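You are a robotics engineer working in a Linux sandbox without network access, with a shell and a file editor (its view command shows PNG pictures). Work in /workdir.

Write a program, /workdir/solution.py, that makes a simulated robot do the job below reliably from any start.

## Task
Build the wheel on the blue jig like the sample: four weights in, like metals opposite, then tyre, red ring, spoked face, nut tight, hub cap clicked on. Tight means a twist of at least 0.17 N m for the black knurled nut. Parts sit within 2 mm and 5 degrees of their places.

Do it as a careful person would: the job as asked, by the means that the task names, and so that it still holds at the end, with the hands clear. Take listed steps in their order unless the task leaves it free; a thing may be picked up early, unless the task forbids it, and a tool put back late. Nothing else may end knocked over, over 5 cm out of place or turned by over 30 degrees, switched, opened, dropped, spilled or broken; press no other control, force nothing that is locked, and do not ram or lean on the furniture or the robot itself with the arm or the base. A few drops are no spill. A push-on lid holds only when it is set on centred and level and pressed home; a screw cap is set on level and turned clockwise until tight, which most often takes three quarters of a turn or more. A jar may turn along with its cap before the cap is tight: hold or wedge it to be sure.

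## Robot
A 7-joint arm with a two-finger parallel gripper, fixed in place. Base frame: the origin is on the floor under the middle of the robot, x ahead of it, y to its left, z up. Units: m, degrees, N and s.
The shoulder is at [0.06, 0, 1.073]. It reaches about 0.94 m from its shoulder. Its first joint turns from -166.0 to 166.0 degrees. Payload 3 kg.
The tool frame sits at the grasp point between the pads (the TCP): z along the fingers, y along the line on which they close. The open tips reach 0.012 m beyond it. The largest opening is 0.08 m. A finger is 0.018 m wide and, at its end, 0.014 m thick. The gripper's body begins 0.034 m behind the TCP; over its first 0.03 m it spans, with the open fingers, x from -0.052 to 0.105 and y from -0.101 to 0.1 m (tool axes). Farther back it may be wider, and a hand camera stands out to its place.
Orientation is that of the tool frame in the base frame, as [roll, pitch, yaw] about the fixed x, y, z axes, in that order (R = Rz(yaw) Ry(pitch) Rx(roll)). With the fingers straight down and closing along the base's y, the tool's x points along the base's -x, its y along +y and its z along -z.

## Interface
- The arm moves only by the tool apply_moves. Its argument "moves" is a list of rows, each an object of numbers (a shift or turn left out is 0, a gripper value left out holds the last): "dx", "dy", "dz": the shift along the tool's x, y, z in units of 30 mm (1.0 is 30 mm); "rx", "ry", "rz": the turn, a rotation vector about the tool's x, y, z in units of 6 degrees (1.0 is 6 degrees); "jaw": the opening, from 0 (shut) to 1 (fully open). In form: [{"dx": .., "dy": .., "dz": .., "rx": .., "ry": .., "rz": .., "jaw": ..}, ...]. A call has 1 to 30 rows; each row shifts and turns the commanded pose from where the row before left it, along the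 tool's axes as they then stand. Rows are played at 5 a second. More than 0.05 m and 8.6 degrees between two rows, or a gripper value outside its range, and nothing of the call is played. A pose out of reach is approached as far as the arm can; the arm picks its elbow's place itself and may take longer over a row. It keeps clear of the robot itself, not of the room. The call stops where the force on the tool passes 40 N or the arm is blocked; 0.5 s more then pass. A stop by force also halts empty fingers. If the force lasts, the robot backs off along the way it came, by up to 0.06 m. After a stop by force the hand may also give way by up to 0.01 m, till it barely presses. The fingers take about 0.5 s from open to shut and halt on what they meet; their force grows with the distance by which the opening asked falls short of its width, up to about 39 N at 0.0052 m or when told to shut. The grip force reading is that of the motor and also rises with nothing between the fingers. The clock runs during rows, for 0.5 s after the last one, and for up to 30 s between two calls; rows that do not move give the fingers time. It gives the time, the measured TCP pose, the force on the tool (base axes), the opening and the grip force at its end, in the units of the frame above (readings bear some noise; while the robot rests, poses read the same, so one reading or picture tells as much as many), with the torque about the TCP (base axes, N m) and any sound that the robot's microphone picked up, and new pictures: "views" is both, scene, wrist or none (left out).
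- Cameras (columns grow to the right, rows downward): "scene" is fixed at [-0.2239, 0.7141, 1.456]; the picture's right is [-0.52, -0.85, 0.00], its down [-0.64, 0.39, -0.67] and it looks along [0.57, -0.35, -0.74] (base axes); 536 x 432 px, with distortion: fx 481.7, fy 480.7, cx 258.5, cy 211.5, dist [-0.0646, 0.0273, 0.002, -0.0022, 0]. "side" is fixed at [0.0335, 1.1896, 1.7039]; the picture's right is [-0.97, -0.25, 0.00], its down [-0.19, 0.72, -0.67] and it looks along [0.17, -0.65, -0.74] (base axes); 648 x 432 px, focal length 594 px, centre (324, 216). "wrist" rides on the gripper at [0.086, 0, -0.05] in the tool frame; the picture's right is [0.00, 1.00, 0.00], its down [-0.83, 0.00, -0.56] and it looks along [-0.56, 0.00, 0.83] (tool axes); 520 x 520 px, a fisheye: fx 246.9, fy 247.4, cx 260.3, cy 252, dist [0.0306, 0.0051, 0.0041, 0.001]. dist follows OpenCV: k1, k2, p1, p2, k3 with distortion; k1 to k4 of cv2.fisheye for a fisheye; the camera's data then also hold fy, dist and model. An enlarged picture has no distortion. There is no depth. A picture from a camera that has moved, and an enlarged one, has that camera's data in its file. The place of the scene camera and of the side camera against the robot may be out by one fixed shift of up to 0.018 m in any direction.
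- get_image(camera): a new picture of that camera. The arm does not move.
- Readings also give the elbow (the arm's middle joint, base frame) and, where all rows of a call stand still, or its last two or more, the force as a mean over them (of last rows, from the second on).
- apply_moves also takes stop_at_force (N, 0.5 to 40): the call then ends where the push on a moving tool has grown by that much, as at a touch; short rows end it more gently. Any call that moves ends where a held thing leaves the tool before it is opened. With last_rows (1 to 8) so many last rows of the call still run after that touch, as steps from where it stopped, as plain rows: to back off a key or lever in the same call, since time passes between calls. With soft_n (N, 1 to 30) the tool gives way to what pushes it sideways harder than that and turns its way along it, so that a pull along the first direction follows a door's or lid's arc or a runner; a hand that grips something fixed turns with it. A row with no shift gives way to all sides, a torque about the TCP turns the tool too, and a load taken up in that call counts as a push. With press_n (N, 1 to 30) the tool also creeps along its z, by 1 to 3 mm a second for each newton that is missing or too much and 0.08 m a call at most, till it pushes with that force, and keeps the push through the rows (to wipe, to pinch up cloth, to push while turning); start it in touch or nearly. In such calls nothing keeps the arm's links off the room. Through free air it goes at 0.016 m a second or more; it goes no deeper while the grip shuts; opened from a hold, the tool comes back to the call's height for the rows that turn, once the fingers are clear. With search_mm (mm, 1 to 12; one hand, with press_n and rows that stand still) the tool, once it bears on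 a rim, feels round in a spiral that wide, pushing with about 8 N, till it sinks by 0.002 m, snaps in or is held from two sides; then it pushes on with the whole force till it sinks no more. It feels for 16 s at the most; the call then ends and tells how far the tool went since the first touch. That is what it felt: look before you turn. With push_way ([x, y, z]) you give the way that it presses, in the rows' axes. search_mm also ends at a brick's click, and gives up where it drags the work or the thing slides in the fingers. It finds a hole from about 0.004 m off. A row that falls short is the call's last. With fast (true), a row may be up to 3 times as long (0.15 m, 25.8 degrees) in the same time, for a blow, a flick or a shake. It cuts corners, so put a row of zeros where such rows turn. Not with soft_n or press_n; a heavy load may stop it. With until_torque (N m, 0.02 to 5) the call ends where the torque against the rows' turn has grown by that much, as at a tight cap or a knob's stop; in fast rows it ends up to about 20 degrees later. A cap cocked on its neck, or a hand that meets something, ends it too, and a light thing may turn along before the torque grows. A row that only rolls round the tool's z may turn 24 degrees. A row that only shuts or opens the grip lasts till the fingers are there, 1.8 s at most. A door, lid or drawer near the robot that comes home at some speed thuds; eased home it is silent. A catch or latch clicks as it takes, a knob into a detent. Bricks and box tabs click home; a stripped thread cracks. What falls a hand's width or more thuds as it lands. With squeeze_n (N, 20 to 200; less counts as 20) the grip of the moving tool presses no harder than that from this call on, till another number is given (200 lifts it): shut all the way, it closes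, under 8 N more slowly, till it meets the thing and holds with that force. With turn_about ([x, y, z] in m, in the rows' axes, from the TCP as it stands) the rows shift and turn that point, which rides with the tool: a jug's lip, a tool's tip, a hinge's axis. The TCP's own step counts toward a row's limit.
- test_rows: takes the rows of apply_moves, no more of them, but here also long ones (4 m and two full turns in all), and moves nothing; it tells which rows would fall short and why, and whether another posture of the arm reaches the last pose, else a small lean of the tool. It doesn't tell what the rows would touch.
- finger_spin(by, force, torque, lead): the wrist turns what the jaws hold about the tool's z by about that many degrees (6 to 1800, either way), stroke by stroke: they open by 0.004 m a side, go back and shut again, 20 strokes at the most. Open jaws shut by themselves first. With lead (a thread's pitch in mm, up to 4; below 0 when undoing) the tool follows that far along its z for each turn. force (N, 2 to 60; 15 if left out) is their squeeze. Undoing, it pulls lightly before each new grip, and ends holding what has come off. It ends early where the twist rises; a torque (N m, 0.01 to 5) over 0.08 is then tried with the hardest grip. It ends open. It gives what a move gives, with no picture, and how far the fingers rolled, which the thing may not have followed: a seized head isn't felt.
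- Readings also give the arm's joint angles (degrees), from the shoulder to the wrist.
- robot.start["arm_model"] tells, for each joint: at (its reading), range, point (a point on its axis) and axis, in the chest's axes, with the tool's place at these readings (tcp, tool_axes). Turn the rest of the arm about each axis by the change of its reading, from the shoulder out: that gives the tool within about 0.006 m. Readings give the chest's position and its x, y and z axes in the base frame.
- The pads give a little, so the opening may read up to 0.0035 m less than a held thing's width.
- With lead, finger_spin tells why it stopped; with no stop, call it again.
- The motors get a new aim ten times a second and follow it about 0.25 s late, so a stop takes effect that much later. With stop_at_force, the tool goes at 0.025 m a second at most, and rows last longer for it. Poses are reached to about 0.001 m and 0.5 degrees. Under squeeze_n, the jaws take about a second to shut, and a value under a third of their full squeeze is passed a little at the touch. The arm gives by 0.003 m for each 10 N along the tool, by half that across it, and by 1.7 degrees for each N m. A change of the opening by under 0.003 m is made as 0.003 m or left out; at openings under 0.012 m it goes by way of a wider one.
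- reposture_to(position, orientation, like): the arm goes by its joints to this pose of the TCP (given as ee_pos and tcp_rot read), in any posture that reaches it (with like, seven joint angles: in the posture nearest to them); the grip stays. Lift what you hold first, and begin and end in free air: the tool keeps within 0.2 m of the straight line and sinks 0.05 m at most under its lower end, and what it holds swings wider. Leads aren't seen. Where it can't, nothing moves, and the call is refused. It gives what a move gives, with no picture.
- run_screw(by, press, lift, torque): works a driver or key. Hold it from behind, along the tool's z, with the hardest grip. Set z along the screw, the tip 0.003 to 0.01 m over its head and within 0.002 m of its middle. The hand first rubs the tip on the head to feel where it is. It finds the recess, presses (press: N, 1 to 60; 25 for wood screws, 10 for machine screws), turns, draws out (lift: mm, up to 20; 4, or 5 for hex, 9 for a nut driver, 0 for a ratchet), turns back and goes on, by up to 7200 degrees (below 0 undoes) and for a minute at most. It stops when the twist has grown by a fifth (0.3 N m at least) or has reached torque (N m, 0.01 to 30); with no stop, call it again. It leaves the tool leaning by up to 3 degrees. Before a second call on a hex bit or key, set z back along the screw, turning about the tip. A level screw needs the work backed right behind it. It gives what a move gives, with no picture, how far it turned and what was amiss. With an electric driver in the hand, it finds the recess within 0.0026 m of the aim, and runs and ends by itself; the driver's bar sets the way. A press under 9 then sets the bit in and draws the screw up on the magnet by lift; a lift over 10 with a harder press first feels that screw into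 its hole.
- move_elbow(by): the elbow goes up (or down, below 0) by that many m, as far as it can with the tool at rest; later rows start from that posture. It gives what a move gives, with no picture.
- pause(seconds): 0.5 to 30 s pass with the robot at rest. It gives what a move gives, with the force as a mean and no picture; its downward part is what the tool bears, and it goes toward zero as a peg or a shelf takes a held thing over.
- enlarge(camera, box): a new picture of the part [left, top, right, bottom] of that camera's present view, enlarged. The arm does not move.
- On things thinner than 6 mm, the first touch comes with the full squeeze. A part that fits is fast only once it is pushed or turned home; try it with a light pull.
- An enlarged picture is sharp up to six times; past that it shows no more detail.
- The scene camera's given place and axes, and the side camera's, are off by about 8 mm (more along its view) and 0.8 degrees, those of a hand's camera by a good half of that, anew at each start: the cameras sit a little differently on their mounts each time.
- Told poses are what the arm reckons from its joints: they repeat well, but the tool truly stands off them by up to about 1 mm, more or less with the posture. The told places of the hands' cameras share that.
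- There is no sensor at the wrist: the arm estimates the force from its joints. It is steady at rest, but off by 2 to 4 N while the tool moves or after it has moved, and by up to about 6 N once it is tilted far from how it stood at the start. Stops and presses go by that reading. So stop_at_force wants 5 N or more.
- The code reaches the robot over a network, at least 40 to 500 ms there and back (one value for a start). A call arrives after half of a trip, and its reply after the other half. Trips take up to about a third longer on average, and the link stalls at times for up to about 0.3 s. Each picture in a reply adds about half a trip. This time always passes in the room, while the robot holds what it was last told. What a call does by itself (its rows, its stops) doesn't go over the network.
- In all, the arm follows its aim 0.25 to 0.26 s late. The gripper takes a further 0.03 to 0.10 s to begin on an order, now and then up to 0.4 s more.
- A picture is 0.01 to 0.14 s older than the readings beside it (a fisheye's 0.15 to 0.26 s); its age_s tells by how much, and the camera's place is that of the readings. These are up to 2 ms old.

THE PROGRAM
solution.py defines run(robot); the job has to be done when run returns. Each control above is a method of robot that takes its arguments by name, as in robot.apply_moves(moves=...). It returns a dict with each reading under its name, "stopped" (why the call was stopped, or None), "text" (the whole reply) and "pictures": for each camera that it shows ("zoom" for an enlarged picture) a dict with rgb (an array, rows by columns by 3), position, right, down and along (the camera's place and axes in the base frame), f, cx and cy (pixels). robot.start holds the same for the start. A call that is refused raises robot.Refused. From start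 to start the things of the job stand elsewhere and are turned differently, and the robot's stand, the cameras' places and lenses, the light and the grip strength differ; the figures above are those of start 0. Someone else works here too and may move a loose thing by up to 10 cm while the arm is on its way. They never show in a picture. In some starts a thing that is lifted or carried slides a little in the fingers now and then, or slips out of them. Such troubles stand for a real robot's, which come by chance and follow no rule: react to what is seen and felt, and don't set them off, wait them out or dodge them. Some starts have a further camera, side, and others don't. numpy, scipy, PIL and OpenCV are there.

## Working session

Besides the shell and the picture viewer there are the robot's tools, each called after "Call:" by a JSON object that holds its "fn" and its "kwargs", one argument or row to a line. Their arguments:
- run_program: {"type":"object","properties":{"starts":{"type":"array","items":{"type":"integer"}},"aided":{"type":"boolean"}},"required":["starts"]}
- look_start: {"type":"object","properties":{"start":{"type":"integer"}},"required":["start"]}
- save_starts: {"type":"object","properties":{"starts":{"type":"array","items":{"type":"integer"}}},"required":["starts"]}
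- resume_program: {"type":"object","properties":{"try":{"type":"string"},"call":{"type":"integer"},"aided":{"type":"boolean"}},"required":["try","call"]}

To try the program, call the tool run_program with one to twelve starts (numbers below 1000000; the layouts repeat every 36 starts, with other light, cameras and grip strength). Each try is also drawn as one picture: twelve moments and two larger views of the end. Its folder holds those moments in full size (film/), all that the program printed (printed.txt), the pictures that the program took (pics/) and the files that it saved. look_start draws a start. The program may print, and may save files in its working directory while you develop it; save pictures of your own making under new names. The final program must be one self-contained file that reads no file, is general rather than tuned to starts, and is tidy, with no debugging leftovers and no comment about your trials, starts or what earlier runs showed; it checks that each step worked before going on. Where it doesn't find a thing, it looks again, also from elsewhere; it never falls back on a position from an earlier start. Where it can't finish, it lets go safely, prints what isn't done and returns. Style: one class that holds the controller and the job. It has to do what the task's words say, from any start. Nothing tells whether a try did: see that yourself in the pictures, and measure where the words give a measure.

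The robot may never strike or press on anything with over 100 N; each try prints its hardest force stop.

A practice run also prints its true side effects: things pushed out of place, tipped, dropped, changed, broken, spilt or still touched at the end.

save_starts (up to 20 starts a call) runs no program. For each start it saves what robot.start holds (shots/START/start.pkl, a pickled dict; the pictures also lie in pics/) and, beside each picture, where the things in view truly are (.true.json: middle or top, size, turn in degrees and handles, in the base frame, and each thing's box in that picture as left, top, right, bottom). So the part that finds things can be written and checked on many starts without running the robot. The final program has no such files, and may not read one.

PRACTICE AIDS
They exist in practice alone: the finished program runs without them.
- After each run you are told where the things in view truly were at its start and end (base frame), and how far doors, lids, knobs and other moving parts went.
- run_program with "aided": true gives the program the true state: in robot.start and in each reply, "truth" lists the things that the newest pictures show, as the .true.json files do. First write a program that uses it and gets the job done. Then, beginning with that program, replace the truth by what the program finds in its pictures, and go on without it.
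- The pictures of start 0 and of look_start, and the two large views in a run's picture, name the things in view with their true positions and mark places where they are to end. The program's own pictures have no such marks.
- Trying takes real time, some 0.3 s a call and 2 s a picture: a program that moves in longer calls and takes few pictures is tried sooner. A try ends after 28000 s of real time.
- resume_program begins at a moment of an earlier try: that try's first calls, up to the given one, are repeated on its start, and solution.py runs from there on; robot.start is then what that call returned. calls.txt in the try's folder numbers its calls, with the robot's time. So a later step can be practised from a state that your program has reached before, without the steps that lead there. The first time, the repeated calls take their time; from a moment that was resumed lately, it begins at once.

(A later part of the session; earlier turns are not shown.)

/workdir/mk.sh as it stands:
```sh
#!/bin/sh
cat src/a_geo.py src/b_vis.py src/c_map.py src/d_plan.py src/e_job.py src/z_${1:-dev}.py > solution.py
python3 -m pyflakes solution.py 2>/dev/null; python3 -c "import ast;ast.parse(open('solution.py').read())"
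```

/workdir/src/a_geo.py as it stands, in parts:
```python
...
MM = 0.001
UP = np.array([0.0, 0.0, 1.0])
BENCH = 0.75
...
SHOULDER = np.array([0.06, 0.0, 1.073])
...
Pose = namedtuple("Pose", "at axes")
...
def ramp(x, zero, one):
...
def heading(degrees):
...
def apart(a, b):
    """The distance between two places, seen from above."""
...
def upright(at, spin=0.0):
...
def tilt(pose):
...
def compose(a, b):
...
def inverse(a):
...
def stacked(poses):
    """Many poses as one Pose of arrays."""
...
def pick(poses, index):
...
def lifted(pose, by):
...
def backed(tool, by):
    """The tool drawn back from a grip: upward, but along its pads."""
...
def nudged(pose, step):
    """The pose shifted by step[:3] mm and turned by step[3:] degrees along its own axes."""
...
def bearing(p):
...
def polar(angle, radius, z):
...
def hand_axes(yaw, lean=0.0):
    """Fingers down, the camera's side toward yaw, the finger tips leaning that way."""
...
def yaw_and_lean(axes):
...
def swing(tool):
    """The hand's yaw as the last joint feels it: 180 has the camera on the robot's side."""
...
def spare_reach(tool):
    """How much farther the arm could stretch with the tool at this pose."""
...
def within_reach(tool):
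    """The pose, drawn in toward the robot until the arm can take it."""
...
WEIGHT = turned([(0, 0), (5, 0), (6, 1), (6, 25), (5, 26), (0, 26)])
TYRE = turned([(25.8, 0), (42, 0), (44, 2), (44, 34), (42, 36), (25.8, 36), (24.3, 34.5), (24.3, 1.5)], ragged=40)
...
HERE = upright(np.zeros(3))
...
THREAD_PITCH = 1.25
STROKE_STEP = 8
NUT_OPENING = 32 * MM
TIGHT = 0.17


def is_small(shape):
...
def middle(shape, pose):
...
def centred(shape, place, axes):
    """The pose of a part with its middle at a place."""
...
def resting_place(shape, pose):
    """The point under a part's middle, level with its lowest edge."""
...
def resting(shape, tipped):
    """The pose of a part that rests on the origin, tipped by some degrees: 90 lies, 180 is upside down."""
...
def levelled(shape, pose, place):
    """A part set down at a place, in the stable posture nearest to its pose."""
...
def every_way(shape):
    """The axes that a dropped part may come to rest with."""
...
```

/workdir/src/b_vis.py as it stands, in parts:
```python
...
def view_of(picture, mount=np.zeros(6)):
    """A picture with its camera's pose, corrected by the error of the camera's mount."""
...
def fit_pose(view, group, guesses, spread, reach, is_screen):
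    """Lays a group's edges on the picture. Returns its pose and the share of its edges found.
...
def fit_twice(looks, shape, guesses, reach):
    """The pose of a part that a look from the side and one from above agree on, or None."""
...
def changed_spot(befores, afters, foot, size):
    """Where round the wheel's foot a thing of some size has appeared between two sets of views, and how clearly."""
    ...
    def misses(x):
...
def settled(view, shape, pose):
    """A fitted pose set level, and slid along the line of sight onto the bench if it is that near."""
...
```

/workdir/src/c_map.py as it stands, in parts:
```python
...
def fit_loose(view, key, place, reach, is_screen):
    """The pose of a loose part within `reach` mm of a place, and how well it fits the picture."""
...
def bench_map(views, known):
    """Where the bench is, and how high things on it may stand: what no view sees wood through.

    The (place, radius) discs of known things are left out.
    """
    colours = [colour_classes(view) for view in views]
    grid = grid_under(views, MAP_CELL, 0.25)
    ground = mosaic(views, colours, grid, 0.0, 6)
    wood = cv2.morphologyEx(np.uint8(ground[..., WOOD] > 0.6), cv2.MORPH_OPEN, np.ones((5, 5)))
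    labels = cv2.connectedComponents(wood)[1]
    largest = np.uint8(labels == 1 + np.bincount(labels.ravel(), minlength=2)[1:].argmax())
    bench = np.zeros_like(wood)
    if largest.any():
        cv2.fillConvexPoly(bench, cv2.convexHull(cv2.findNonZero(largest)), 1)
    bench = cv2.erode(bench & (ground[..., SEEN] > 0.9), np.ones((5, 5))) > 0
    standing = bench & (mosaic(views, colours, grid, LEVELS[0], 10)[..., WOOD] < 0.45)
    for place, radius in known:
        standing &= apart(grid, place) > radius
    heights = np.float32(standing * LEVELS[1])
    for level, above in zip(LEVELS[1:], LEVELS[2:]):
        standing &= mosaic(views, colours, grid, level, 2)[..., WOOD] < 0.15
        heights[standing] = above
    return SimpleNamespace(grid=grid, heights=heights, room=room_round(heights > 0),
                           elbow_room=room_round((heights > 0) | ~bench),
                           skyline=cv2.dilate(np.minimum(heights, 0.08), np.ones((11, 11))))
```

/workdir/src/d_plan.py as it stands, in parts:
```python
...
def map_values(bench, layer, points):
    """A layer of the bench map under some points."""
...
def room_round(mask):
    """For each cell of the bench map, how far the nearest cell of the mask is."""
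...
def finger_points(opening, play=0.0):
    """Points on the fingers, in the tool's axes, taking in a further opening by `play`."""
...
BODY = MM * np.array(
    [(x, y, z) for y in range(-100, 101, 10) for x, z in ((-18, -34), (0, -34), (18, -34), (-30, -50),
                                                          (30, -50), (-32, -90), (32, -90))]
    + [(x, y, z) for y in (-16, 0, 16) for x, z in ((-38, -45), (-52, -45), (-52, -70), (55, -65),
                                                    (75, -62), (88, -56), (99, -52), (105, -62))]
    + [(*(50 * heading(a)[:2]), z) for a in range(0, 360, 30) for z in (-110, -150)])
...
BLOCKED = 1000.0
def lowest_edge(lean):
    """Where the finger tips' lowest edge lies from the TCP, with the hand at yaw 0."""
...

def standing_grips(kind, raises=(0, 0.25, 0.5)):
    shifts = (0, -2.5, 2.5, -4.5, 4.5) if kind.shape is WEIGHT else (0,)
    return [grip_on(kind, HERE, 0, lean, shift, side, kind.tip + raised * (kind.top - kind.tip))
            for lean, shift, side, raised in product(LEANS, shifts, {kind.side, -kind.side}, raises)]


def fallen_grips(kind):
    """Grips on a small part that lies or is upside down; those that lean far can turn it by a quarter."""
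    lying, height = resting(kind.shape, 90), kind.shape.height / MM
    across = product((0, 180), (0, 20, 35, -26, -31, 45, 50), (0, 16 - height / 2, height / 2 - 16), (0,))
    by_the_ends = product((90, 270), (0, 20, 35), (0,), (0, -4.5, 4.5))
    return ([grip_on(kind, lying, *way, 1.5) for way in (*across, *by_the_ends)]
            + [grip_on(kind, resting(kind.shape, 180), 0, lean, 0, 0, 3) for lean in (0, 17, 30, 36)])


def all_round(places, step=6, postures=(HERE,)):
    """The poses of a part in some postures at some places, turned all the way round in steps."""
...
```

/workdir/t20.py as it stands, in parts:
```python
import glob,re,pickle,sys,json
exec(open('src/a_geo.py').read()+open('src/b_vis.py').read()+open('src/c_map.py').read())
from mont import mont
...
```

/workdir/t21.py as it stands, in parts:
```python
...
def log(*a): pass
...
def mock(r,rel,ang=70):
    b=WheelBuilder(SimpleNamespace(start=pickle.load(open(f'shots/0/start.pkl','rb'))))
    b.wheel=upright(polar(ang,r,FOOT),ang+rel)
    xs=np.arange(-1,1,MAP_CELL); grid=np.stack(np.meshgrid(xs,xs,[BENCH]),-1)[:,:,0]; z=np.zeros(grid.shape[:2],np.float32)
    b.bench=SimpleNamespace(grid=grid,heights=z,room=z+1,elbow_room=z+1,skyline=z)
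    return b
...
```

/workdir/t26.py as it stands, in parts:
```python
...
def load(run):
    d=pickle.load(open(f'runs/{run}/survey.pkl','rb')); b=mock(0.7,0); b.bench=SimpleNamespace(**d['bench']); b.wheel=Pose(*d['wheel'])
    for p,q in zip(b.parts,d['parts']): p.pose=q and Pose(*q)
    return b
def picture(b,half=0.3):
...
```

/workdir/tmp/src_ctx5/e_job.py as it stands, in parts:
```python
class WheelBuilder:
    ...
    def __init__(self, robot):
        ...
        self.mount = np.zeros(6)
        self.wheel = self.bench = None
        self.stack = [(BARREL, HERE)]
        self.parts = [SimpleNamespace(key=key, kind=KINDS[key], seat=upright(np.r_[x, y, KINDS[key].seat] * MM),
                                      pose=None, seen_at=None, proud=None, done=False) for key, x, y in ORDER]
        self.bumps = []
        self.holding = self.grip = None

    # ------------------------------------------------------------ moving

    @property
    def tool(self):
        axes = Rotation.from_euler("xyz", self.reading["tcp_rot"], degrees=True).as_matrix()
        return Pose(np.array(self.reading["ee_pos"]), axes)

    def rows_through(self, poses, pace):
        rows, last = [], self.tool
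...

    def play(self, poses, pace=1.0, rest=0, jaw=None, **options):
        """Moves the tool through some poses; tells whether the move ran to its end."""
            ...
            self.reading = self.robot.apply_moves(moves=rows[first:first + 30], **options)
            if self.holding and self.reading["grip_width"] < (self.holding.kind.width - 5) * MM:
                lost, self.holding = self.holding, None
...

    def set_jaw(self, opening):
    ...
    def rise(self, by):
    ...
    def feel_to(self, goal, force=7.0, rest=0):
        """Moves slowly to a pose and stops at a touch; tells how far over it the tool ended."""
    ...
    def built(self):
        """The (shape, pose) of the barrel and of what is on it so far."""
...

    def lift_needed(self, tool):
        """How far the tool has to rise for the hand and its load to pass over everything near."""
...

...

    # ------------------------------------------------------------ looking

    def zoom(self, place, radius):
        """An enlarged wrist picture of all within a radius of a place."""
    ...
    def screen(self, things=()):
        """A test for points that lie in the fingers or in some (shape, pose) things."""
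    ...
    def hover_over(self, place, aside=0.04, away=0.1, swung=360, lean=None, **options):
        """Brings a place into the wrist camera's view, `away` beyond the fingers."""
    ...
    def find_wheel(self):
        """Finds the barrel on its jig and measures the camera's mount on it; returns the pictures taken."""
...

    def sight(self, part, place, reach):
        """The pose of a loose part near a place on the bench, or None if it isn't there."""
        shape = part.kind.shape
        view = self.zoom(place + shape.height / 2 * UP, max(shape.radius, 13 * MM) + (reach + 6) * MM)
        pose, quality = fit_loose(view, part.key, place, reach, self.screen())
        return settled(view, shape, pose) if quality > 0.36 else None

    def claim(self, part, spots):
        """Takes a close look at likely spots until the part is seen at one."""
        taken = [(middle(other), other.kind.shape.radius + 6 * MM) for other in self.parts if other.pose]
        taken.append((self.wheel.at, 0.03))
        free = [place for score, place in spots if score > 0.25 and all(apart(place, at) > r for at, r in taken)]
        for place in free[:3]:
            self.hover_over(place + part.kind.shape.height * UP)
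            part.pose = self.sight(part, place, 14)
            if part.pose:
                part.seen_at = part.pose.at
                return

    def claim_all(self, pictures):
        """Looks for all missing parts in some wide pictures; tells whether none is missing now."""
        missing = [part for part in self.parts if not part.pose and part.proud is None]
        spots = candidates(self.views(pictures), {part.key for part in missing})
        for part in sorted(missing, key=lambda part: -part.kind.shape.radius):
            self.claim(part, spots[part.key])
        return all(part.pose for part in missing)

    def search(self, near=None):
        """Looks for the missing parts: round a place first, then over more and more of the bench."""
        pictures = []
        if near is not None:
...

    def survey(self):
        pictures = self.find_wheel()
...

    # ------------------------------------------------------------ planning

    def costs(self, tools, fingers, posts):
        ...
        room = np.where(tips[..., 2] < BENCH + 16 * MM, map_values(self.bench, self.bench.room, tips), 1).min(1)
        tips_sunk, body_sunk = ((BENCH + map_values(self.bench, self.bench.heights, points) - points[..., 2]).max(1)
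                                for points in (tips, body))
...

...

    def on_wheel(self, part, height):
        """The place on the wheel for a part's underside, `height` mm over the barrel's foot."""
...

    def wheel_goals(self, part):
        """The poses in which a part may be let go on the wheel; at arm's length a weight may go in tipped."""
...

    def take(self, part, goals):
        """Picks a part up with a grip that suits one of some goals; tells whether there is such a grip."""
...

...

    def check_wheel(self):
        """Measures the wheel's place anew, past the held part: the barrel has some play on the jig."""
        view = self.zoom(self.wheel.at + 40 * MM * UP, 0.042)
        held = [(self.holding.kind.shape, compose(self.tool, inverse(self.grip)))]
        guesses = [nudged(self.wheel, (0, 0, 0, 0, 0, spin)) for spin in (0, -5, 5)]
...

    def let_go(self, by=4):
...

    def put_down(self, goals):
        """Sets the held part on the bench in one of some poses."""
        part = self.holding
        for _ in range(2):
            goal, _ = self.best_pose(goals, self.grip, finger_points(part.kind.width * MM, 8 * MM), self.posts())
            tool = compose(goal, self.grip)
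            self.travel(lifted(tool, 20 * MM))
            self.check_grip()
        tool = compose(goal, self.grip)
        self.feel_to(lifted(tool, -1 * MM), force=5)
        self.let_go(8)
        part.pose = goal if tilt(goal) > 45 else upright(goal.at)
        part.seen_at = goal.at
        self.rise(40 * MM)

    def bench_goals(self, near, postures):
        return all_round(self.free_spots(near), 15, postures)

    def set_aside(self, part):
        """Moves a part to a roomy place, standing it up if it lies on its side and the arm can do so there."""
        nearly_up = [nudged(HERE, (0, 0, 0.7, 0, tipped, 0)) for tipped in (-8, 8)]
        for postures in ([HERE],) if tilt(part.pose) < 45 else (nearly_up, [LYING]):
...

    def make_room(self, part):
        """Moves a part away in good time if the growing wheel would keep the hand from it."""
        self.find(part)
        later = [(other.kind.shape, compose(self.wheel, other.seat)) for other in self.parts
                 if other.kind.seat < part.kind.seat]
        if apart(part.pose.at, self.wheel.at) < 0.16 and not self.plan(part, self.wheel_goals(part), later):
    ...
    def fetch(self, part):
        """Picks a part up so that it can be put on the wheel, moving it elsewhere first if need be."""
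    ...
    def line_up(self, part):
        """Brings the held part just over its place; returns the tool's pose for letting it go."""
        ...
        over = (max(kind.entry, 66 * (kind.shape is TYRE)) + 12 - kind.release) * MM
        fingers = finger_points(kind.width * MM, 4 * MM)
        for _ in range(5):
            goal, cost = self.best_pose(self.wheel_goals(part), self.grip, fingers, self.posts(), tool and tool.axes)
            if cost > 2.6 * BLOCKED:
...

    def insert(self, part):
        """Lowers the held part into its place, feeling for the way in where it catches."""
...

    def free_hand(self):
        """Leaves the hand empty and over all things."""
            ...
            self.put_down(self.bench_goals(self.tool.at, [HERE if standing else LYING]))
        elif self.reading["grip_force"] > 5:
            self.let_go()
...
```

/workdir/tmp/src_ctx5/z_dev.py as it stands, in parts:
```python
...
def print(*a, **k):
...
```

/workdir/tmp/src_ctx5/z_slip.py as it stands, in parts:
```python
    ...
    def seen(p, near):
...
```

```bash
cd /workdir && python3 - <<'E'
p='src/e_job.py'; s=open(p).read()
def sub(old,new):
    global s
    assert s.count(old)==1,(s.count(old),old[:70]); s=s.replace(old,new)
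def between(a,b,new):
    global s
    i=s.index(a); j=s.index(b,i); s=s[:i]+new+s[j:]
sub('''        self.wheel = self.bench = None
''','''        self.wheel = self.bench = self.aim = self.last_seen = None
''')
sub('pose=None, seen_at=None, proud=None, done=False)','pose=None, seen_at=None, done=False)')
sub('''        self.bumps = []
        self.holding = self.grip = None
''','''        self.bumps, self.misses = [], []
        self.holding = self.grip = self.held_width = None
''')
sub('''    def rows_through(''','''    @property
    def held_pose(self):
        return compose(self.tool, inverse(self.grip))

    def rows_through(''')
sub('''self.reading["grip_width"] < (self.holding.kind.width - 5) * MM:''','''self.reading["grip_width"] < self.held_width - 4 * MM:''')
between('    def lift_needed(','    # ------------------------------------------------------------ looking','''    def room_at(self, places):
        """How far some places on the bench are from all things and from its edge."""
        posts = self.posts()[:-1]
        room = (np.linalg.norm(places[:, None, :2] - posts[:, :2], axis=-1) - posts[:, 2]).min(1)
        return np.minimum(room, map_values(self.bench, self.bench.elbow_room, places))

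    def lift_needed(self, tool):
        """How far the tool has to rise for the hand and its load to pass over everything near."""
        points = np.r_[finger_points(self.reading["grip_width"])[::5], BODY]
        if self.holding:
            shape, place = self.holding.kind.shape, inverse(self.grip)
            rim = shape.radius * heading(np.arange(0, 360, 20))
            points = np.r_[points, place.at + np.r_[rim, rim + shape.height * UP] @ place.axes.T]
        points, posts = tool.at + points @ tool.axes.T, self.posts()
        near = np.linalg.norm(points[:, None, :2] - posts[:, :2], axis=-1) < posts[:, 2] + 25 * MM
        tops = (near * posts[:, 3]).max(1)
        if self.bench:
            tops = np.maximum(tops, BENCH + map_values(self.bench, self.bench.skyline, points))
        # Any loose part may have been moved under the way since it was seen.
        return float((np.maximum(tops, BENCH + TYRE.height - 2 * MM) - points[:, 2]).max() + 10 * MM)

    def route(self, goal, pace, bulge):
        """Poses along an arc round the robot, bent aside by a share of its length, to above the goal."""
        ends = []
        for pose in (self.tool, goal):
            _, lean = yaw_and_lean(pose.axes)
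            ends.append(np.array([bearing(pose.at), apart(pose.at, SHOULDER), pose.at[2], swing(pose), lean]))
        change = np.abs(ends[1] - ends[0])
        length = max(apart(self.tool.at, goal.at) / 0.04, (change[0] + np.hypot(*change[3:])) / 8)
        count, aside = int(length / pace) + 1, bulge * np.cross(UP, goal.at - self.tool.at)
        poses = [self.tool]
        for share in np.arange(1, count) / count:
            angle, radius, z, swung, lean = ends[0] + share * (ends[1] - ends[0])
            place = polar(angle, radius, max(z, 0.8)) + 4 * share * (1 - share) * aside
            poses.append(within_reach(Pose(place, hand_axes(angle + swung, lean))))
        poses.append(goal)
        floors = np.array([pose.at[2] + self.lift_needed(pose) for pose in poses])
        floors = np.max([floors, np.r_[floors[1:], 0], np.r_[0, floors[:-1]]], 0)
        return [Pose(np.r_[pose.at[:2], max(pose.at[2], floor)], pose.axes) for pose, floor in zip(poses, floors)]

    def carrying_route(self, goal):
        """The route that keeps a held part over the bare bench the most."""
        choices = []
        for bulge in (0, -0.15, 0.15, -0.3, 0.3):
            poses = self.route(goal, 1.0, bulge)
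            room = self.room_at(compose(stacked(poses), inverse(self.grip)).at) - self.holding.kind.shape.radius
            choices.append((ramp(room, 0.04, -0.01).sum() + 3 * abs(bulge), poses))
        return min(choices, key=lambda choice: choice[0])[1]

    def travel(self, goal, rest=2, **options):
        """Goes to a pose over the top of all things, and comes straight down on it."""
        pace, poses = (1.0, self.carrying_route(goal)) if self.holding else (2.0, self.route(goal, 2.0, 0))
        if poses[0].at[2] > self.tool.at[2] + 3 * MM:
            self.play(poses[:1])
        lower = poses[-1].at[2] > goal.at[2] + 3 * MM
        arrived = self.play(poses[1:], pace, **({} if lower else dict(options, rest=rest)))
        if arrived and lower:
            arrived = self.play([goal], rest=rest, **options)
        if not arrived or np.linalg.norm(self.tool.at - goal.at) > 10 * MM:
            raise RuntimeError("the arm didn't get where it was sent")

''')
between('    def sight(self','    def claim_all(','''    def sight(self, part, place, reach):
        """The pose of a loose part near a place on the bench, and how well it fits the picture."""
        shape = part.kind.shape
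        view = self.zoom(place + shape.height / 2 * UP, max(shape.radius, 13 * MM) + (reach + 6) * MM)
        pose, quality = fit_loose(view, part.key, place, reach, self.screen())
        return settled(view, shape, pose), quality

    def claim(self, part, spots):
        """Takes a close look at the likeliest spots, and gives the part the pose that fits best."""
        shape, near = part.kind.shape, self.wheel.at if part.seen_at is None else part.seen_at
        taken = [(middle(other.kind.shape, other.pose), other.kind.shape.radius + 4 * MM)
                 for other in self.parts if other.pose] + [(self.wheel.at, 0.03)]

        def is_free(place):
            return all(apart(place, at) > radius for at, radius in taken)

        spots = sorted(spots, key=lambda spot: apart(spot[1], near) - spot[0])
        best, found = SEEN_WELL, None
        for place in [place for score, place in spots if score > 0.2 and is_free(place)][:4]:
            self.hover_over(place + shape.height * UP)
            pose, quality = self.sight(part, place, 14)
            quality -= 0.1 * sum(apart(miss, middle(shape, pose)) < 0.012 for miss in self.misses)
            if quality > best and is_free(middle(shape, pose)):
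                best, found = quality, pose
            if best > (0.6 if shape is WEIGHT else 0.44):
                break
        if found:
            part.pose, part.seen_at = found, found.at

''')
sub('if not part.pose and part.proud is None]','if not part.pose]')
between('    def survey(self):','    # ------------------------------------------------------------ planning','''    def look_twice(self, place, radius):
        """Wide views of the wheel from the side and from above, and close looks at a place on it."""
        views, looks = [], []
        for swung, lean, aside in ((270, 0, -0.02), (360, 30, 0.01)):
            self.hover_over(self.aim, aside, 0.08, swung, lean, jaw=0.08, views="wrist")
            views.append(view_of(self.reading["pictures"]["wrist"], self.mount))
            looks.append((self.zoom(place, radius), self.screen(self.built())))
        return views, looks

    def pose_on_wheel(self, part):
        """Where a part is on the wheel, if it is there: over its seat, or where the wheel's look has changed."""
        shape, seat = part.kind.shape, compose(self.wheel, part.seat)
        views, looks = self.look_twice(seat.at + shape.height * UP, max(shape.radius, 0.025) + 0.008)
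        pose = fit_twice(looks, shape, [lifted(seat, z * MM) for z in (0, 4, 9, 14)], 4)
        if pose and pose.at[2] > seat.at[2] - 3 * MM:
            return pose, views
        spot, clear = changed_spot(self.last_seen, views, self.wheel.at, max(shape.radius, 0.01))
        if clear < 0.15:
            return None, views
        _, looks = self.look_twice(spot, max(shape.radius, 0.013) + 0.02)
        return fit_twice(looks, shape, [centred(shape, spot, axes) for axes in every_way(shape)], 12), views

    def find(self, part):
        """Makes sure of a part's pose; returns the views of the wheel, if it was looked for there."""
        views = None
        if not part.pose and part.seen_at is not None and apart(part.seen_at, self.wheel.at) < 0.1:
            part.pose, views = self.pose_on_wheel(part)
        if not part.pose:
            self.search(part.seen_at)
        if not part.pose:
            part.seen_at = self.wheel.at
            raise RuntimeError(f"the {part.kind.name} wasn't found")
        return views

    def survey(self):
        pictures = self.find_wheel()
        self.aim = self.wheel.at + 55 * MM * UP
        self.last_seen, _ = self.look_twice(self.aim, 0.03)
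        if not self.claim_all(pictures):
            self.search()
        known = [(middle(part.kind.shape, part.pose), part.kind.shape.radius + 12 * MM)
                 for part in self.parts if part.pose]
        self.bench = bench_map(self.views(pictures), known + [(self.wheel.at, 0.06)])

''')
between('        tips_sunk, body_sunk = (','    def on_wheel(self','''        tips_sunk, body_sunk, rims_sunk = (
            (BENCH + map_values(self.bench, layer, points) - points[..., 2]).max(1) for layer, points in
            ((self.bench.heights, tips), (self.bench.heights, body), (self.bench.rims, body)))
        bumped = sum((apart(tools.at, bump.at) < 0.02) & (tools.at[:, 2] < bump.at[2] + MM)
                     & ((tools.axes * bump.axes).sum((1, 2)) > 2.99) for bump in self.bumps)
        costs[reached] = (8 * ramp(gap, 6 * MM, 0) ** 2 + 8 * ramp(room, 16 * MM, 0) ** 2 + 15 * bumped
                          + 12 * ramp(tips_sunk, -3 * MM, 3 * MM) + 4 * ramp(body_sunk, -3 * MM, 20 * MM)
                          + 20 * ramp(rims_sunk, 0, 12 * MM) + 200 * tools.axes[:, 2, 1] ** 2
                          + 4 * ramp(spare_reach(tools), 15 * MM, 0) ** 2 + ((swing(tools) - 300) / 250) ** 2
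                          + BLOCKED * (lack > 0) * (1 + lack / MM))
        return costs

    def best_pose(self, poses, grip, fingers, posts, like=None):
        """Of a part's possible poses, the one where a grip suits the arm best, and its cost.

        A part that isn't upright costs extra, and so does a hand that is turned away from the axes `like`.
        """
        tools, quarters = compose(poses, grip), tilt(poses) / 90
        costs = self.costs(tools, fingers, posts) + 100 * quarters.round() + 70 * np.abs(quarters - quarters.round())
        if like is not None:
            costs += 20 * np.linalg.norm(tools.axes - like, axis=(1, 2))
        return pick(poses, costs.argmin()), costs.min()

    def plan(self, part, goals, more=()):
        """The best grip that takes a part from where it is to one of some goal poses, or None."""
        shape, pose, postures = part.kind.shape, part.pose, [HERE]
        grips = standing_grips(part.kind) if tilt(pose) < 45 else fallen_grips(part.kind)
        if is_small(shape) and tilt(pose) < 1:
            postures += [nudged(HERE, (0, 0, 2.5, rolled, 0, 0)) for rolled in (-7, 7)]
        elif shape is WEIGHT:
            postures.append(resting(WEIGHT, 180))
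        starts = compose(pose, all_round(np.zeros(3), 6, postures))
        posts, best = self.posts(part, more), SimpleNamespace(cost=BLOCKED)
        for grip in sorted(grips, key=lambda grip: grip.cost):
            if grip.cost < best.cost:
                start, taking = self.best_pose(starts, grip.pose, finger_points(grip.width * MM, 9 * MM), posts)
                if grip.cost + taking < best.cost:
                    goal, leaving = self.best_pose(goals, grip.pose, finger_points(grip.width * MM, 4 * MM), posts)
                    if grip.cost + taking + leaving < best.cost:
                        best = SimpleNamespace(cost=grip.cost + taking + leaving, grip=grip, start=start, goal=goal)
        return best if best.cost < BLOCKED else None

    def bench_goals(self, shape, near):
        """The poses in which a part may be let go at a few roomy places, in easy reach and clear of the wheel."""
        grid = self.bench.grid[::4, ::4].reshape(-1, 3)
        merit = (np.minimum(self.room_at(grid), 0.09) - 0.1 * apart(grid, near) - 0.1 * apart(grid, self.wheel.at)
                 - (apart(grid, self.wheel.at) < 0.17) - (np.abs(apart(grid, SHOULDER) - 0.63) > 0.14))
        spots = []
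        while len(spots) < 4:
            spots.append(grid[merit.argmax()])
            merit[apart(grid, spots[-1]) < 0.06] -= 1
        tippings = (0, -8, 8, 82, 90, 98, 180) if is_small(shape) else (0,)
        return all_round(spots, 15, [resting(shape, tipped) for tipped in tippings])

''')
between('    def take(self','    def check_wheel(','''    def approach(self, part, goals):
        """Brings the open hand over a part for a grip that suits one of some goals; returns that plan, or None."""
        shape = part.kind.shape
        for _ in range(4):
            plan = self.plan(part, goals)
            if not plan:
                return None
            self.travel(backed(compose(plan.start, plan.grip.pose), 45 * MM), jaw=(plan.grip.width + 9) * MM)
            before, place = part.pose, resting_place(shape, part.pose)
            if place[2] > BENCH + 7 * MM:
                return plan
            part.pose, quality = self.sight(part, place, 8)
            if quality < SEEN_WELL:
                break
            shift = resting_place(shape, part.pose) - place
            if np.linalg.norm(shift) < 4 * MM and part.pose.axes[:, 2] @ before.axes[:, 2] > 0.995:
                plan.start = Pose(plan.start.at + shift, plan.start.axes)
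                return plan
        part.pose = None
        raise RuntimeError(f"the {part.kind.name} is no longer where it was")

    def take(self, part, goals):
        """Picks a part up with a grip that suits one of some goals; tells whether there is such a grip."""
        plan = self.approach(part, goals)
        if not plan:
            return False
        grip, grasp = plan.grip, compose(plan.start, plan.grip.pose)
        self.play([backed(grasp, 35 * MM)])
        if self.feel_to(grasp) > 1.5 * MM and self.feel_to(grasp, 10) > max(grip.held - 3, 2) * MM:
            self.bumps.append(self.tool)
            part.pose, part.seen_at = None, grasp.at
            raise RuntimeError(f"the hand met something beside the {part.kind.name}")
        self.set_jaw(0)
        part.pose, part.seen_at, self.held_width = None, grasp.at, self.reading["grip_width"]
        if not -3.5 < self.held_width / MM - grip.width < 1.5:
            self.misses.append(middle(part.kind.shape, plan.start))
            self.set_jaw((grip.width + 9) * MM)
            raise RuntimeError(f"the fingers didn't close on the {part.kind.name}")
        # Shutting has centred the part between the fingers.
        in_hand = compose(inverse(self.tool), plan.start)
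        in_hand.at[1] = inverse(grip.pose).at[1]
        self.holding, self.grip = part, inverse(in_hand)
        return True

    def check_grip(self):
        """Measures how the held part sits in the fingers, where it may slide and swivel; tells whether it was seen."""
        kind, pose, best = self.holding.kind, self.held_pose, (None, 0.0)
        view = self.zoom(middle(kind.shape, pose), max(kind.shape.radius, 13 * MM) + 13 * MM)
        hinge = Pose(pose.at + pose.axes[:, 2] * (kind.tip + kind.top) / 2 * MM, self.tool.axes)
        for swivels in (range(-12, 13, 6), range(-70, 71, 10)):
            guesses = [lifted(compose(nudged(hinge, (0, 0, 0, 0, swivel, 0)), compose(inverse(hinge), pose)), slid * MM)
                       for slid in (0, -4, -8) for swivel in sorted(swivels, key=abs)]
            found = fit_pose(view, [(kind.shape, HERE)], guesses, (3, 0.7, 2, 1.5, 5, 0), 7, self.screen(self.built()))
            if found[1] > best[1] + 0.05:
                best = found
            if best[1] > 0.5:
                break
        if best[1] > 0.33:
            self.grip = compose(inverse(best[0]), self.tool)
        return best[1] > 0.25

''')
sub('held = [(self.holding.kind.shape, compose(self.tool, inverse(self.grip)))]','held = [(self.holding.kind.shape, self.held_pose)]')
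between('    def put_down(self','    def make_room(','''    def put_down(self, goals):
        """Sets the held part on the bench in one of some poses."""
        part = self.holding
        for _ in range(2):
            goal, _ = self.best_pose(goals, self.grip, finger_points(self.held_width, 9 * MM), self.posts())
            self.travel(lifted(compose(goal, self.grip), 20 * MM))
            self.check_grip()
        self.feel_to(lifted(compose(goal, self.grip), -1 * MM), force=5)
        self.let_go(8)
        part.seen_at = resting_place(part.kind.shape, goal)
        part.pose = levelled(part.kind.shape, goal, part.seen_at)
        self.rise(40 * MM)

    def set_aside(self, part):
        """Moves a part to a roomy place, turning it as far toward upright as the arm can."""
        goals = self.bench_goals(part.kind.shape, part.pose.at)
        if not self.take(part, goals):
            raise RuntimeError(f"the hand can't get at the {part.kind.name}")
        self.put_down(goals)

''')
sub('''        self.find(part)
        for _ in range(4):
            if tilt(part.pose) < 45 and''','''        for _ in range(5):
            if tilt(part.pose) < 45 and''')
sub('''        fingers = finger_points(kind.width * MM, 4 * MM)
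''','''        fingers = finger_points(self.held_width, 5 * MM)
''')
sub('''            self.check_grip()
            self.check_wheel()
''','''            if not self.check_grip():
                break
            self.check_wheel()
''')
between('    def insert(self','    def free_hand(','''    def is_in(self, part):
        """Whether the held part has gone far enough into its place to be let go."""
        self.check_grip()
        miss = (self.held_pose.at - self.on_wheel(part, part.kind.release)) / MM
        return miss[2] < 2.5 + 2.5 * (part.kind.shape is WEIGHT) and np.hypot(*miss[:2]) < 4 and tilt(self.held_pose) < 10

    def insert(self, part):
        """Lowers the held part into its place, feeling for the way in where it catches."""
        kind = part.kind
        for _ in range(3):
            tool = self.line_up(part)
            self.play([lifted(tool, (kind.entry + 7 - kind.release) * MM)])
            self.feel_to(lifted(tool, (kind.entry + 2 - kind.release) * MM))
            caught = self.feel_to(tool) > 1.5 * MM
            if self.is_in(part):
                return
            if caught:
                self.play([], rest=10, press_n=8, search_mm=3, push_way=(-UP @ self.tool.axes).tolist())
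                if self.is_in(part):
                    return
        raise RuntimeError(f"the {kind.name} didn't go into its place")

    def press(self, part, opening, force):
        """Presses a part home with both finger tips, `opening` mm apart."""
        place, choices = self.on_wheel(part, part.kind.seat + 4) + part.kind.shape.height * UP, []
        for lean in (0, 10, 17, 24, 30, 36):
            grip = Pose(-lowest_edge(lean), hand_axes(0, lean))
            pose, cost = self.best_pose(all_round(place), grip, finger_points(opening * MM), self.posts(part))
            choices.append((cost + (lean / 12) ** 2, compose(pose, grip)))
        tool = min(choices, key=lambda choice: choice[0])[1]
        self.travel(lifted(tool, 22 * MM), rest=0, jaw=opening * MM)
        self.feel_to(lifted(tool, -(5 + 0.4 * force) * MM), force)
        self.rise(30 * MM)

    def longest_stroke(self, nut):
        """Tool poses for the longest clockwise stroke round the seated nut that the arm can make."""
        seats, strokes = all_round(self.on_wheel(nut, nut.kind.seat), STROKE_STEP), []
        for grip in standing_grips(nut.kind, raises=[0]):
            tools = compose(seats, grip.pose)
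            free = self.costs(tools, finger_points(NUT_OPENING), self.posts(nut)) < BLOCKED
            for is_free, run in groupby(np.argsort(-swing(tools)), key=free.item):
                stroke = [pick(tools, index) for index in run][:36]
                if is_free and len(stroke) > 5:
                    strokes.append((np.log(len(stroke)) - grip.cost / 12, stroke))
        if not strokes:
            raise RuntimeError("the hand can't turn the nut")
        return max(strokes, key=lambda entry: entry[0])[1]

    def twist(self, poses, pace):
        """Grips the nut, turns it through some poses and lets go; tells the twist that it took at the end."""
        if not self.play([self.tool, *poses], pace, jaw=0):
            raise RuntimeError("the hand was stopped while it turned the nut")
        if self.reading["grip_width"] < 20 * MM:
            raise RuntimeError("the nut isn't between the fingers")
        gripping = self.reading["torque"][2]
        self.set_jaw(NUT_OPENING)
        return gripping - self.reading["torque"][2]

    def screw_down(self, nut):
        """Turns the nut down the stud, stroke by stroke; tells whether it was felt to be tight."""
        stroke, proud = self.longest_stroke(nut), self.miss(nut)[2]
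        drops = THREAD_PITCH * STROKE_STEP / 360 * np.arange(len(stroke))
        # A hand that points straight down only rolls, and may do so fast.
        stride = 3 if abs(yaw_and_lean(stroke[0].axes)[1]) < 1 else 1
        self.travel(lifted(stroke[0], max(proud, 0) * MM), jaw=NUT_OPENING)
        nut.pose = None
        while proud > -3.5 * THREAD_PITCH:
            poses = [lifted(tool, max(proud - drop, 0) * MM) for tool, drop in zip(stroke, drops)]
            # The knurl makes the twist come and go, so it is felt at several angles.
            twists = [self.twist([pose], 1) for pose in poses[1:5]] if proud < -0.4 * THREAD_PITCH else []
            self.twist(poses[:len(twists):-stride][::-1], stride)
            proud -= drops[-1]
            if twists and max(twists) >= TIGHT and np.mean(twists) >= TIGHT / 2:
                return True
            self.play([lifted(tool, max(proud, 0) * MM) for tool in stroke[:-1:stride][::-1]], stride)
        return False

    def miss(self, part):
        """How far a part is from its seat, in mm."""
        return (part.pose.at - compose(self.wheel, part.seat).at) / MM

    def is_seated(self, part):
        return np.abs(self.miss(part)).max() < 1.8 and tilt(part.pose) < (8 if is_small(part.kind.shape) else 4)

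    def is_started(self, part):
        """Whether a part sits over its seat so that pressing or turning will bring it home."""
        return (part.key in ("tyre", "nut", "cap") and np.hypot(*self.miss(part)[:2]) < 3
                and tilt(part.pose) < (15 if is_small(part.kind.shape) else 5))

    def fit_part(self, part):
        """Puts a part on the wheel, or goes on with one that is there already, and checks how it sits."""
        kind = part.kind
        self.find(part)
        if not self.is_seated(part) and not self.is_started(part):
            self.fetch(part)
            self.insert(part)
            if part.key == "cap":
                self.feel_to(lifted(self.tool, -14 * MM), 25)
            self.let_go()
            part.pose = upright(self.on_wheel(part, kind.release))
            self.rise(30 * MM)
        elif part.key == "tyre":
            self.press(part, 62, 20)
        elif part.key == "cap":
            self.press(part, 0, 28)
        part.seen_at = self.wheel.at
        holds = part.key != "nut" or self.screw_down(part)
        part.pose = None
        views = self.find(part)
        if not self.is_seated(part):
            raise RuntimeError(f"the {kind.name} doesn't sit in its place")
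        self.stack.append((kind.shape, part.seat))
        part.pose, part.done, self.last_seen = compose(self.wheel, part.seat), holds, views
        if not holds:
            print(f"The nut is down, but its twist wasn't felt to reach {TIGHT} N m.")

''')
between('''            part = self.holding
            standing = tilt(''','''        elif self.reading["grip_force"]''','''            self.put_down(self.bench_goals(self.holding.kind.shape, self.tool.at))
''')
open(p,'w').write(s)

p='src/c_map.py'; s=open(p).read()
sub('''    return SimpleNamespace(grid=grid, heights=heights, room=room_round(heights > 0),
                           elbow_room=room_round((heights > 0) | ~bench),
                           skyline=cv2.dilate(np.minimum(heights, 0.08), np.ones((11, 11))))''',
'''    # Thin, shiny rims hardly show, so what stands high is taken to be a little wider.
    skyline = cv2.dilate(np.minimum(heights, 0.08), np.ones((11, 11)))
    return SimpleNamespace(grid=grid, heights=heights, skyline=skyline, rims=np.minimum(skyline, 0.046),
                           room=room_round(heights > 0), elbow_room=room_round((heights > 0) | ~bench))''')
open(p,'w').write(s)
p='src/a_geo.py'; s=open(p).read()
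sub('TIGHT = 0.17\n','TIGHT = 0.17\nSEEN_WELL = 0.36\n')
open(p,'w').write(s)
E
sed -i 's/skyline=z)/skyline=z,rims=z)/' t21.py
sed -i "s/b.bench=SimpleNamespace(\*\*d\['bench'\]);/b.bench=SimpleNamespace(**d['bench']); b.bench.skyline=cv2.dilate(np.minimum(b.bench.heights,0.08),np.ones((11,11))); b.bench.rims=np.minimum(b.bench.skyline,0.046);/" t26.py
cat > t28.py <<'E'
exec(open('t26.py').read().split("if __name__")[0])
def show(b,part,goals):
    t=time.time(); p=b.plan(part,goals)
    if not p: return 'NONE %.1fs'%(time.time()-t)
    a=compose(p.start,p.grip.pose); g=compose(p.goal,p.grip.pose)
    return f'cost {p.cost:.0f} w {p.grip.width:.0f} held {p.grip.held:.1f} lean {yaw_and_lean(a.axes)[1]:.0f}>{yaw_and_lean(g.axes)[1]:.0f} roll {np.degrees(a.axes[2,1]):.0f} sw {swing(a):.0f}>{swing(g):.0f} tilt {tilt(p.start):.0f}>{tilt(p.goal):.0f} {time.time()-t:.1f}s'
if __name__=='__main__':
    b=load('021_start69')
    for part in b.parts:
        if part.key=='steel': continue
        print(part.key, show(b,part,b.wheel_goals(part)),'|',show(b,part,b.bench_goals(part.kind.shape,part.pose.at)))
    for k in (0,7,8):
        part=b.parts[k]; sh=part.kind.shape; keep=part.pose
        for tip in (90,180) if k else (90,):
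          for az in (0,60,120,200):
            part.pose=compose(upright((0.2,0.55,BENCH),az),resting(sh,tip)); print(part.key,tip,az,show(b,part,b.bench_goals(sh,part.pose.at)))
        part.pose=keep
E
python3 t28.py
```

```text
Traceback (most recent call last):
  File "/workdir/t28.py", line 1, in <module>
    exec(open('t26.py').read().split("if __name__")[0])
    ~~~~^^^^^^^^^^^^^^^^^^^^^^^^^^^^^^^^^^^^^^^^^^^^^^^
  File "<string>", line 1
    exec(open('t21.py').read().split("
                                     ^
SyntaxError: unterminated string literal (detected at line 1)
```

```bash
cd /workdir && sed -i "1s/.*/exec(open('t26.py').read().rsplit('\\\\nif __name__')[0])/" t28.py && python3 t28.py
```

```text
brass cost 2 w 12 held 9.4 lean 10>10 roll 0 sw 297>309 tilt 0>0 0.3s | cost 0 w 12 held 10.1 lean 0>0 roll 0 sw 297>304 tilt 0>0 0.0s
brass cost 1 w 12 held 10.1 lean 0>0 roll 0 sw 300>307 tilt 0>0 0.2s | cost 0 w 12 held 10.1 lean 0>0 roll 0 sw 300>304 tilt 0>0 0.0s
tyre cost 6 w 25 held 8.3 lean 0>0 roll 0 sw 300>300 tilt 0>0 0.4s | cost 0 w 25 held 11.2 lean 0>0 roll 0 sw 300>297 tilt 0>0 0.0s
ring cost 0 w 58 held 5.0 lean 0>0 roll 0 sw 298>299 tilt 0>0 0.0s | cost 0 w 58 held 5.0 lean 0>0 roll 0 sw 298>304 tilt 0>0 0.0s
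face cost 0 w 50 held 5.5 lean 0>0 roll 0 sw 301>299 tilt 0>0 0.0s | cost 0 w 50 held 5.5 lean 0>0 roll 0 sw 301>304 tilt 0>0 0.0s
nut cost 25 w 24 held 5.7 lean 36>36 roll -7 sw 353>299 tilt 7>0 0.1s | cost 25 w 24 held 5.7 lean 36>36 roll -7 sw 353>304 tilt 7>0 0.2s
cap cost 0 w 20 held 6.5 lean 0>0 roll 0 sw 300>299 tilt 0>0 0.0s | cost 0 w 20 held 6.5 lean 0>0 roll 0 sw 300>304 tilt 0>0 0.0s
brass 90 0 cost 120 w 12 held 10.1 lean -31>51 roll 0 sw 285>301 tilt 90>8 1.4s
brass 90 60 cost 120 w 12 held 10.1 lean -31>51 roll -0 sw 164>302 tilt 90>8 1.2s
brass 90 120 cost 129 w 12 held 9.1 lean 50>-32 roll 0 sw 224>304 tilt 90>8 1.3s
brass 90 200 cost 121 w 12 held 10.1 lean -31>51 roll 0 sw 124>301 tilt 90>8 1.4s
nut 90 0 cost 125 w 24 held 7.1 lean -31>51 roll 0 sw 285>301 tilt 90>8 1.3s
nut 90 60 cost 135 w 24 held 7.1 lean -31>51 roll 0 sw 345>301 tilt 90>8 1.1s
nut 90 120 cost 134 w 24 held 6.2 lean 50>-32 roll 0 sw 224>301 tilt 90>8 1.0s
nut 90 200 cost 125 w 24 held 7.1 lean -31>51 roll 0 sw 124>302 tilt 90>8 1.0s
nut 180 0 cost 400 w 24 held 10.0 lean -0>0 roll 0 sw 302>301 tilt 180>180 0.1s
nut 180 60 cost 400 w 24 held 10.0 lean -0>0 roll 0 sw 302>301 tilt 180>180 0.1s
nut 180 120 cost 400 w 24 held 10.0 lean -0>0 roll 0 sw 302>301 tilt 180>180 0.1s
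nut 180 200 cost 400 w 24 held 10.0 lean -0>0 roll 0 sw 298>301 tilt 180>180 0.1s
cap 90 0 cost 126 w 20 held 6.1 lean -31>51 roll 0 sw 285>300 tilt 90>8 1.2s
cap 90 60 cost 136 w 20 held 6.1 lean -31>51 roll 0 sw 345>302 tilt 90>8 1.0s
cap 90 120 cost 137 w 20 held 4.1 lean 50>-32 roll 0 sw 224>301 tilt 90>8 0.9s
cap 90 200 cost 127 w 20 held 6.1 lean -31>51 roll 0 sw 123>301 tilt 90>8 0.8s
cap 180 0 cost 400 w 20 held 8.0 lean -0>0 roll 0 sw 302>303 tilt 180>180 0.1s
cap 180 60 cost 400 w 20 held 8.0 lean -0>0 roll 0 sw 302>303 tilt 180>180 0.1s
cap 180 120 cost 400 w 20 held 8.0 lean -0>0 roll 0 sw 302>303 tilt 180>180 0.1s
cap 180 200 cost 400 w 20 held 8.0 lean -0>0 roll 0 sw 298>303 tilt 180>180 0.1s
```

```bash
cd /workdir && python3 - <<'E'
p='src/d_plan.py'; s=open(p).read()
def sub(old,new):
    global s
    assert s.count(old)==1,(s.count(old),old[:70]); s=s.replace(old,new)
sub('(0, 20, 35, -26, -31, 45, 50)','(0, 20, 35, 45, 50, 57, -26, -31, -39)')
sub('''def standing_grips(kind, raises=(0, 0.25, 0.5)):
    shifts = (0, -2.5, 2.5, -4.5, 4.5) if kind.shape is WEIGHT else (0,)
''','''def standing_grips(kind, shallow):
    shifts = (0, -2.5, 2.5, -4.5, 4.5) if kind.shape is WEIGHT else (0,)
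    raises = (0, 0.25, 0.5) if shallow else (0,)
''')
open(p,'w').write(s)
p='src/e_job.py'; s=open(p).read()
sub('standing_grips(part.kind) if','standing_grips(part.kind, is_small(shape)) if')
sub('standing_grips(nut.kind, raises=[0])','standing_grips(nut.kind, shallow=False)')
open(p,'w').write(s)
E
python3 t28.py | grep -v '^brass 90\|^nut 90\|^cap 90'
```

```text
brass cost 2 w 12 held 9.4 lean 10>10 roll 0 sw 297>309 tilt 0>0 0.3s | cost 0 w 12 held 10.1 lean 0>0 roll 0 sw 297>304 tilt 0>0 0.0s
brass cost 1 w 12 held 10.1 lean 0>0 roll 0 sw 300>307 tilt 0>0 0.2s | cost 0 w 12 held 10.1 lean 0>0 roll 0 sw 300>304 tilt 0>0 0.1s
tyre cost 8 w 25 held 9.4 lean 17>17 roll 0 sw 300>300 tilt 0>0 0.2s | cost 0 w 25 held 11.2 lean 0>0 roll 0 sw 300>297 tilt 0>0 0.0s
ring cost 0 w 58 held 5.0 lean 0>0 roll 0 sw 298>299 tilt 0>0 0.0s | cost 0 w 58 held 5.0 lean 0>0 roll 0 sw 298>304 tilt 0>0 0.0s
face cost 0 w 50 held 5.5 lean 0>0 roll 0 sw 301>299 tilt 0>0 0.0s | cost 0 w 50 held 5.5 lean 0>0 roll 0 sw 301>304 tilt 0>0 0.0s
nut cost 25 w 24 held 5.7 lean 36>36 roll -7 sw 353>299 tilt 7>0 0.1s | cost 25 w 24 held 5.7 lean 36>36 roll -7 sw 353>304 tilt 7>0 0.2s
cap cost 0 w 20 held 6.5 lean 0>0 roll 0 sw 300>299 tilt 0>0 0.0s | cost 0 w 20 held 6.5 lean 0>0 roll 0 sw 300>304 tilt 0>0 0.0s
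nut 180 0 cost 332 w 24 held 10.0 lean 51>-31 roll -0 sw 302>301 tilt 180>98 0.2s
nut 180 60 cost 332 w 24 held 10.0 lean 51>-31 roll -0 sw 302>301 tilt 180>98 0.2s
nut 180 120 cost 332 w 24 held 10.0 lean 51>-31 roll -0 sw 302>301 tilt 180>98 0.2s
nut 180 200 cost 332 w 24 held 10.0 lean 51>-31 roll -0 sw 298>301 tilt 180>98 0.2s
cap 180 0 cost 334 w 20 held 6.1 lean 51>-31 roll -0 sw 302>305 tilt 180>98 0.2s
cap 180 60 cost 334 w 20 held 6.1 lean 51>-31 roll -0 sw 302>305 tilt 180>98 0.2s
cap 180 120 cost 334 w 20 held 6.1 lean 51>-31 roll -0 sw 302>305 tilt 180>98 0.2s
cap 180 200 cost 334 w 20 held 6.1 lean 51>-31 roll -0 sw 298>305 tilt 180>98 0.2s
```

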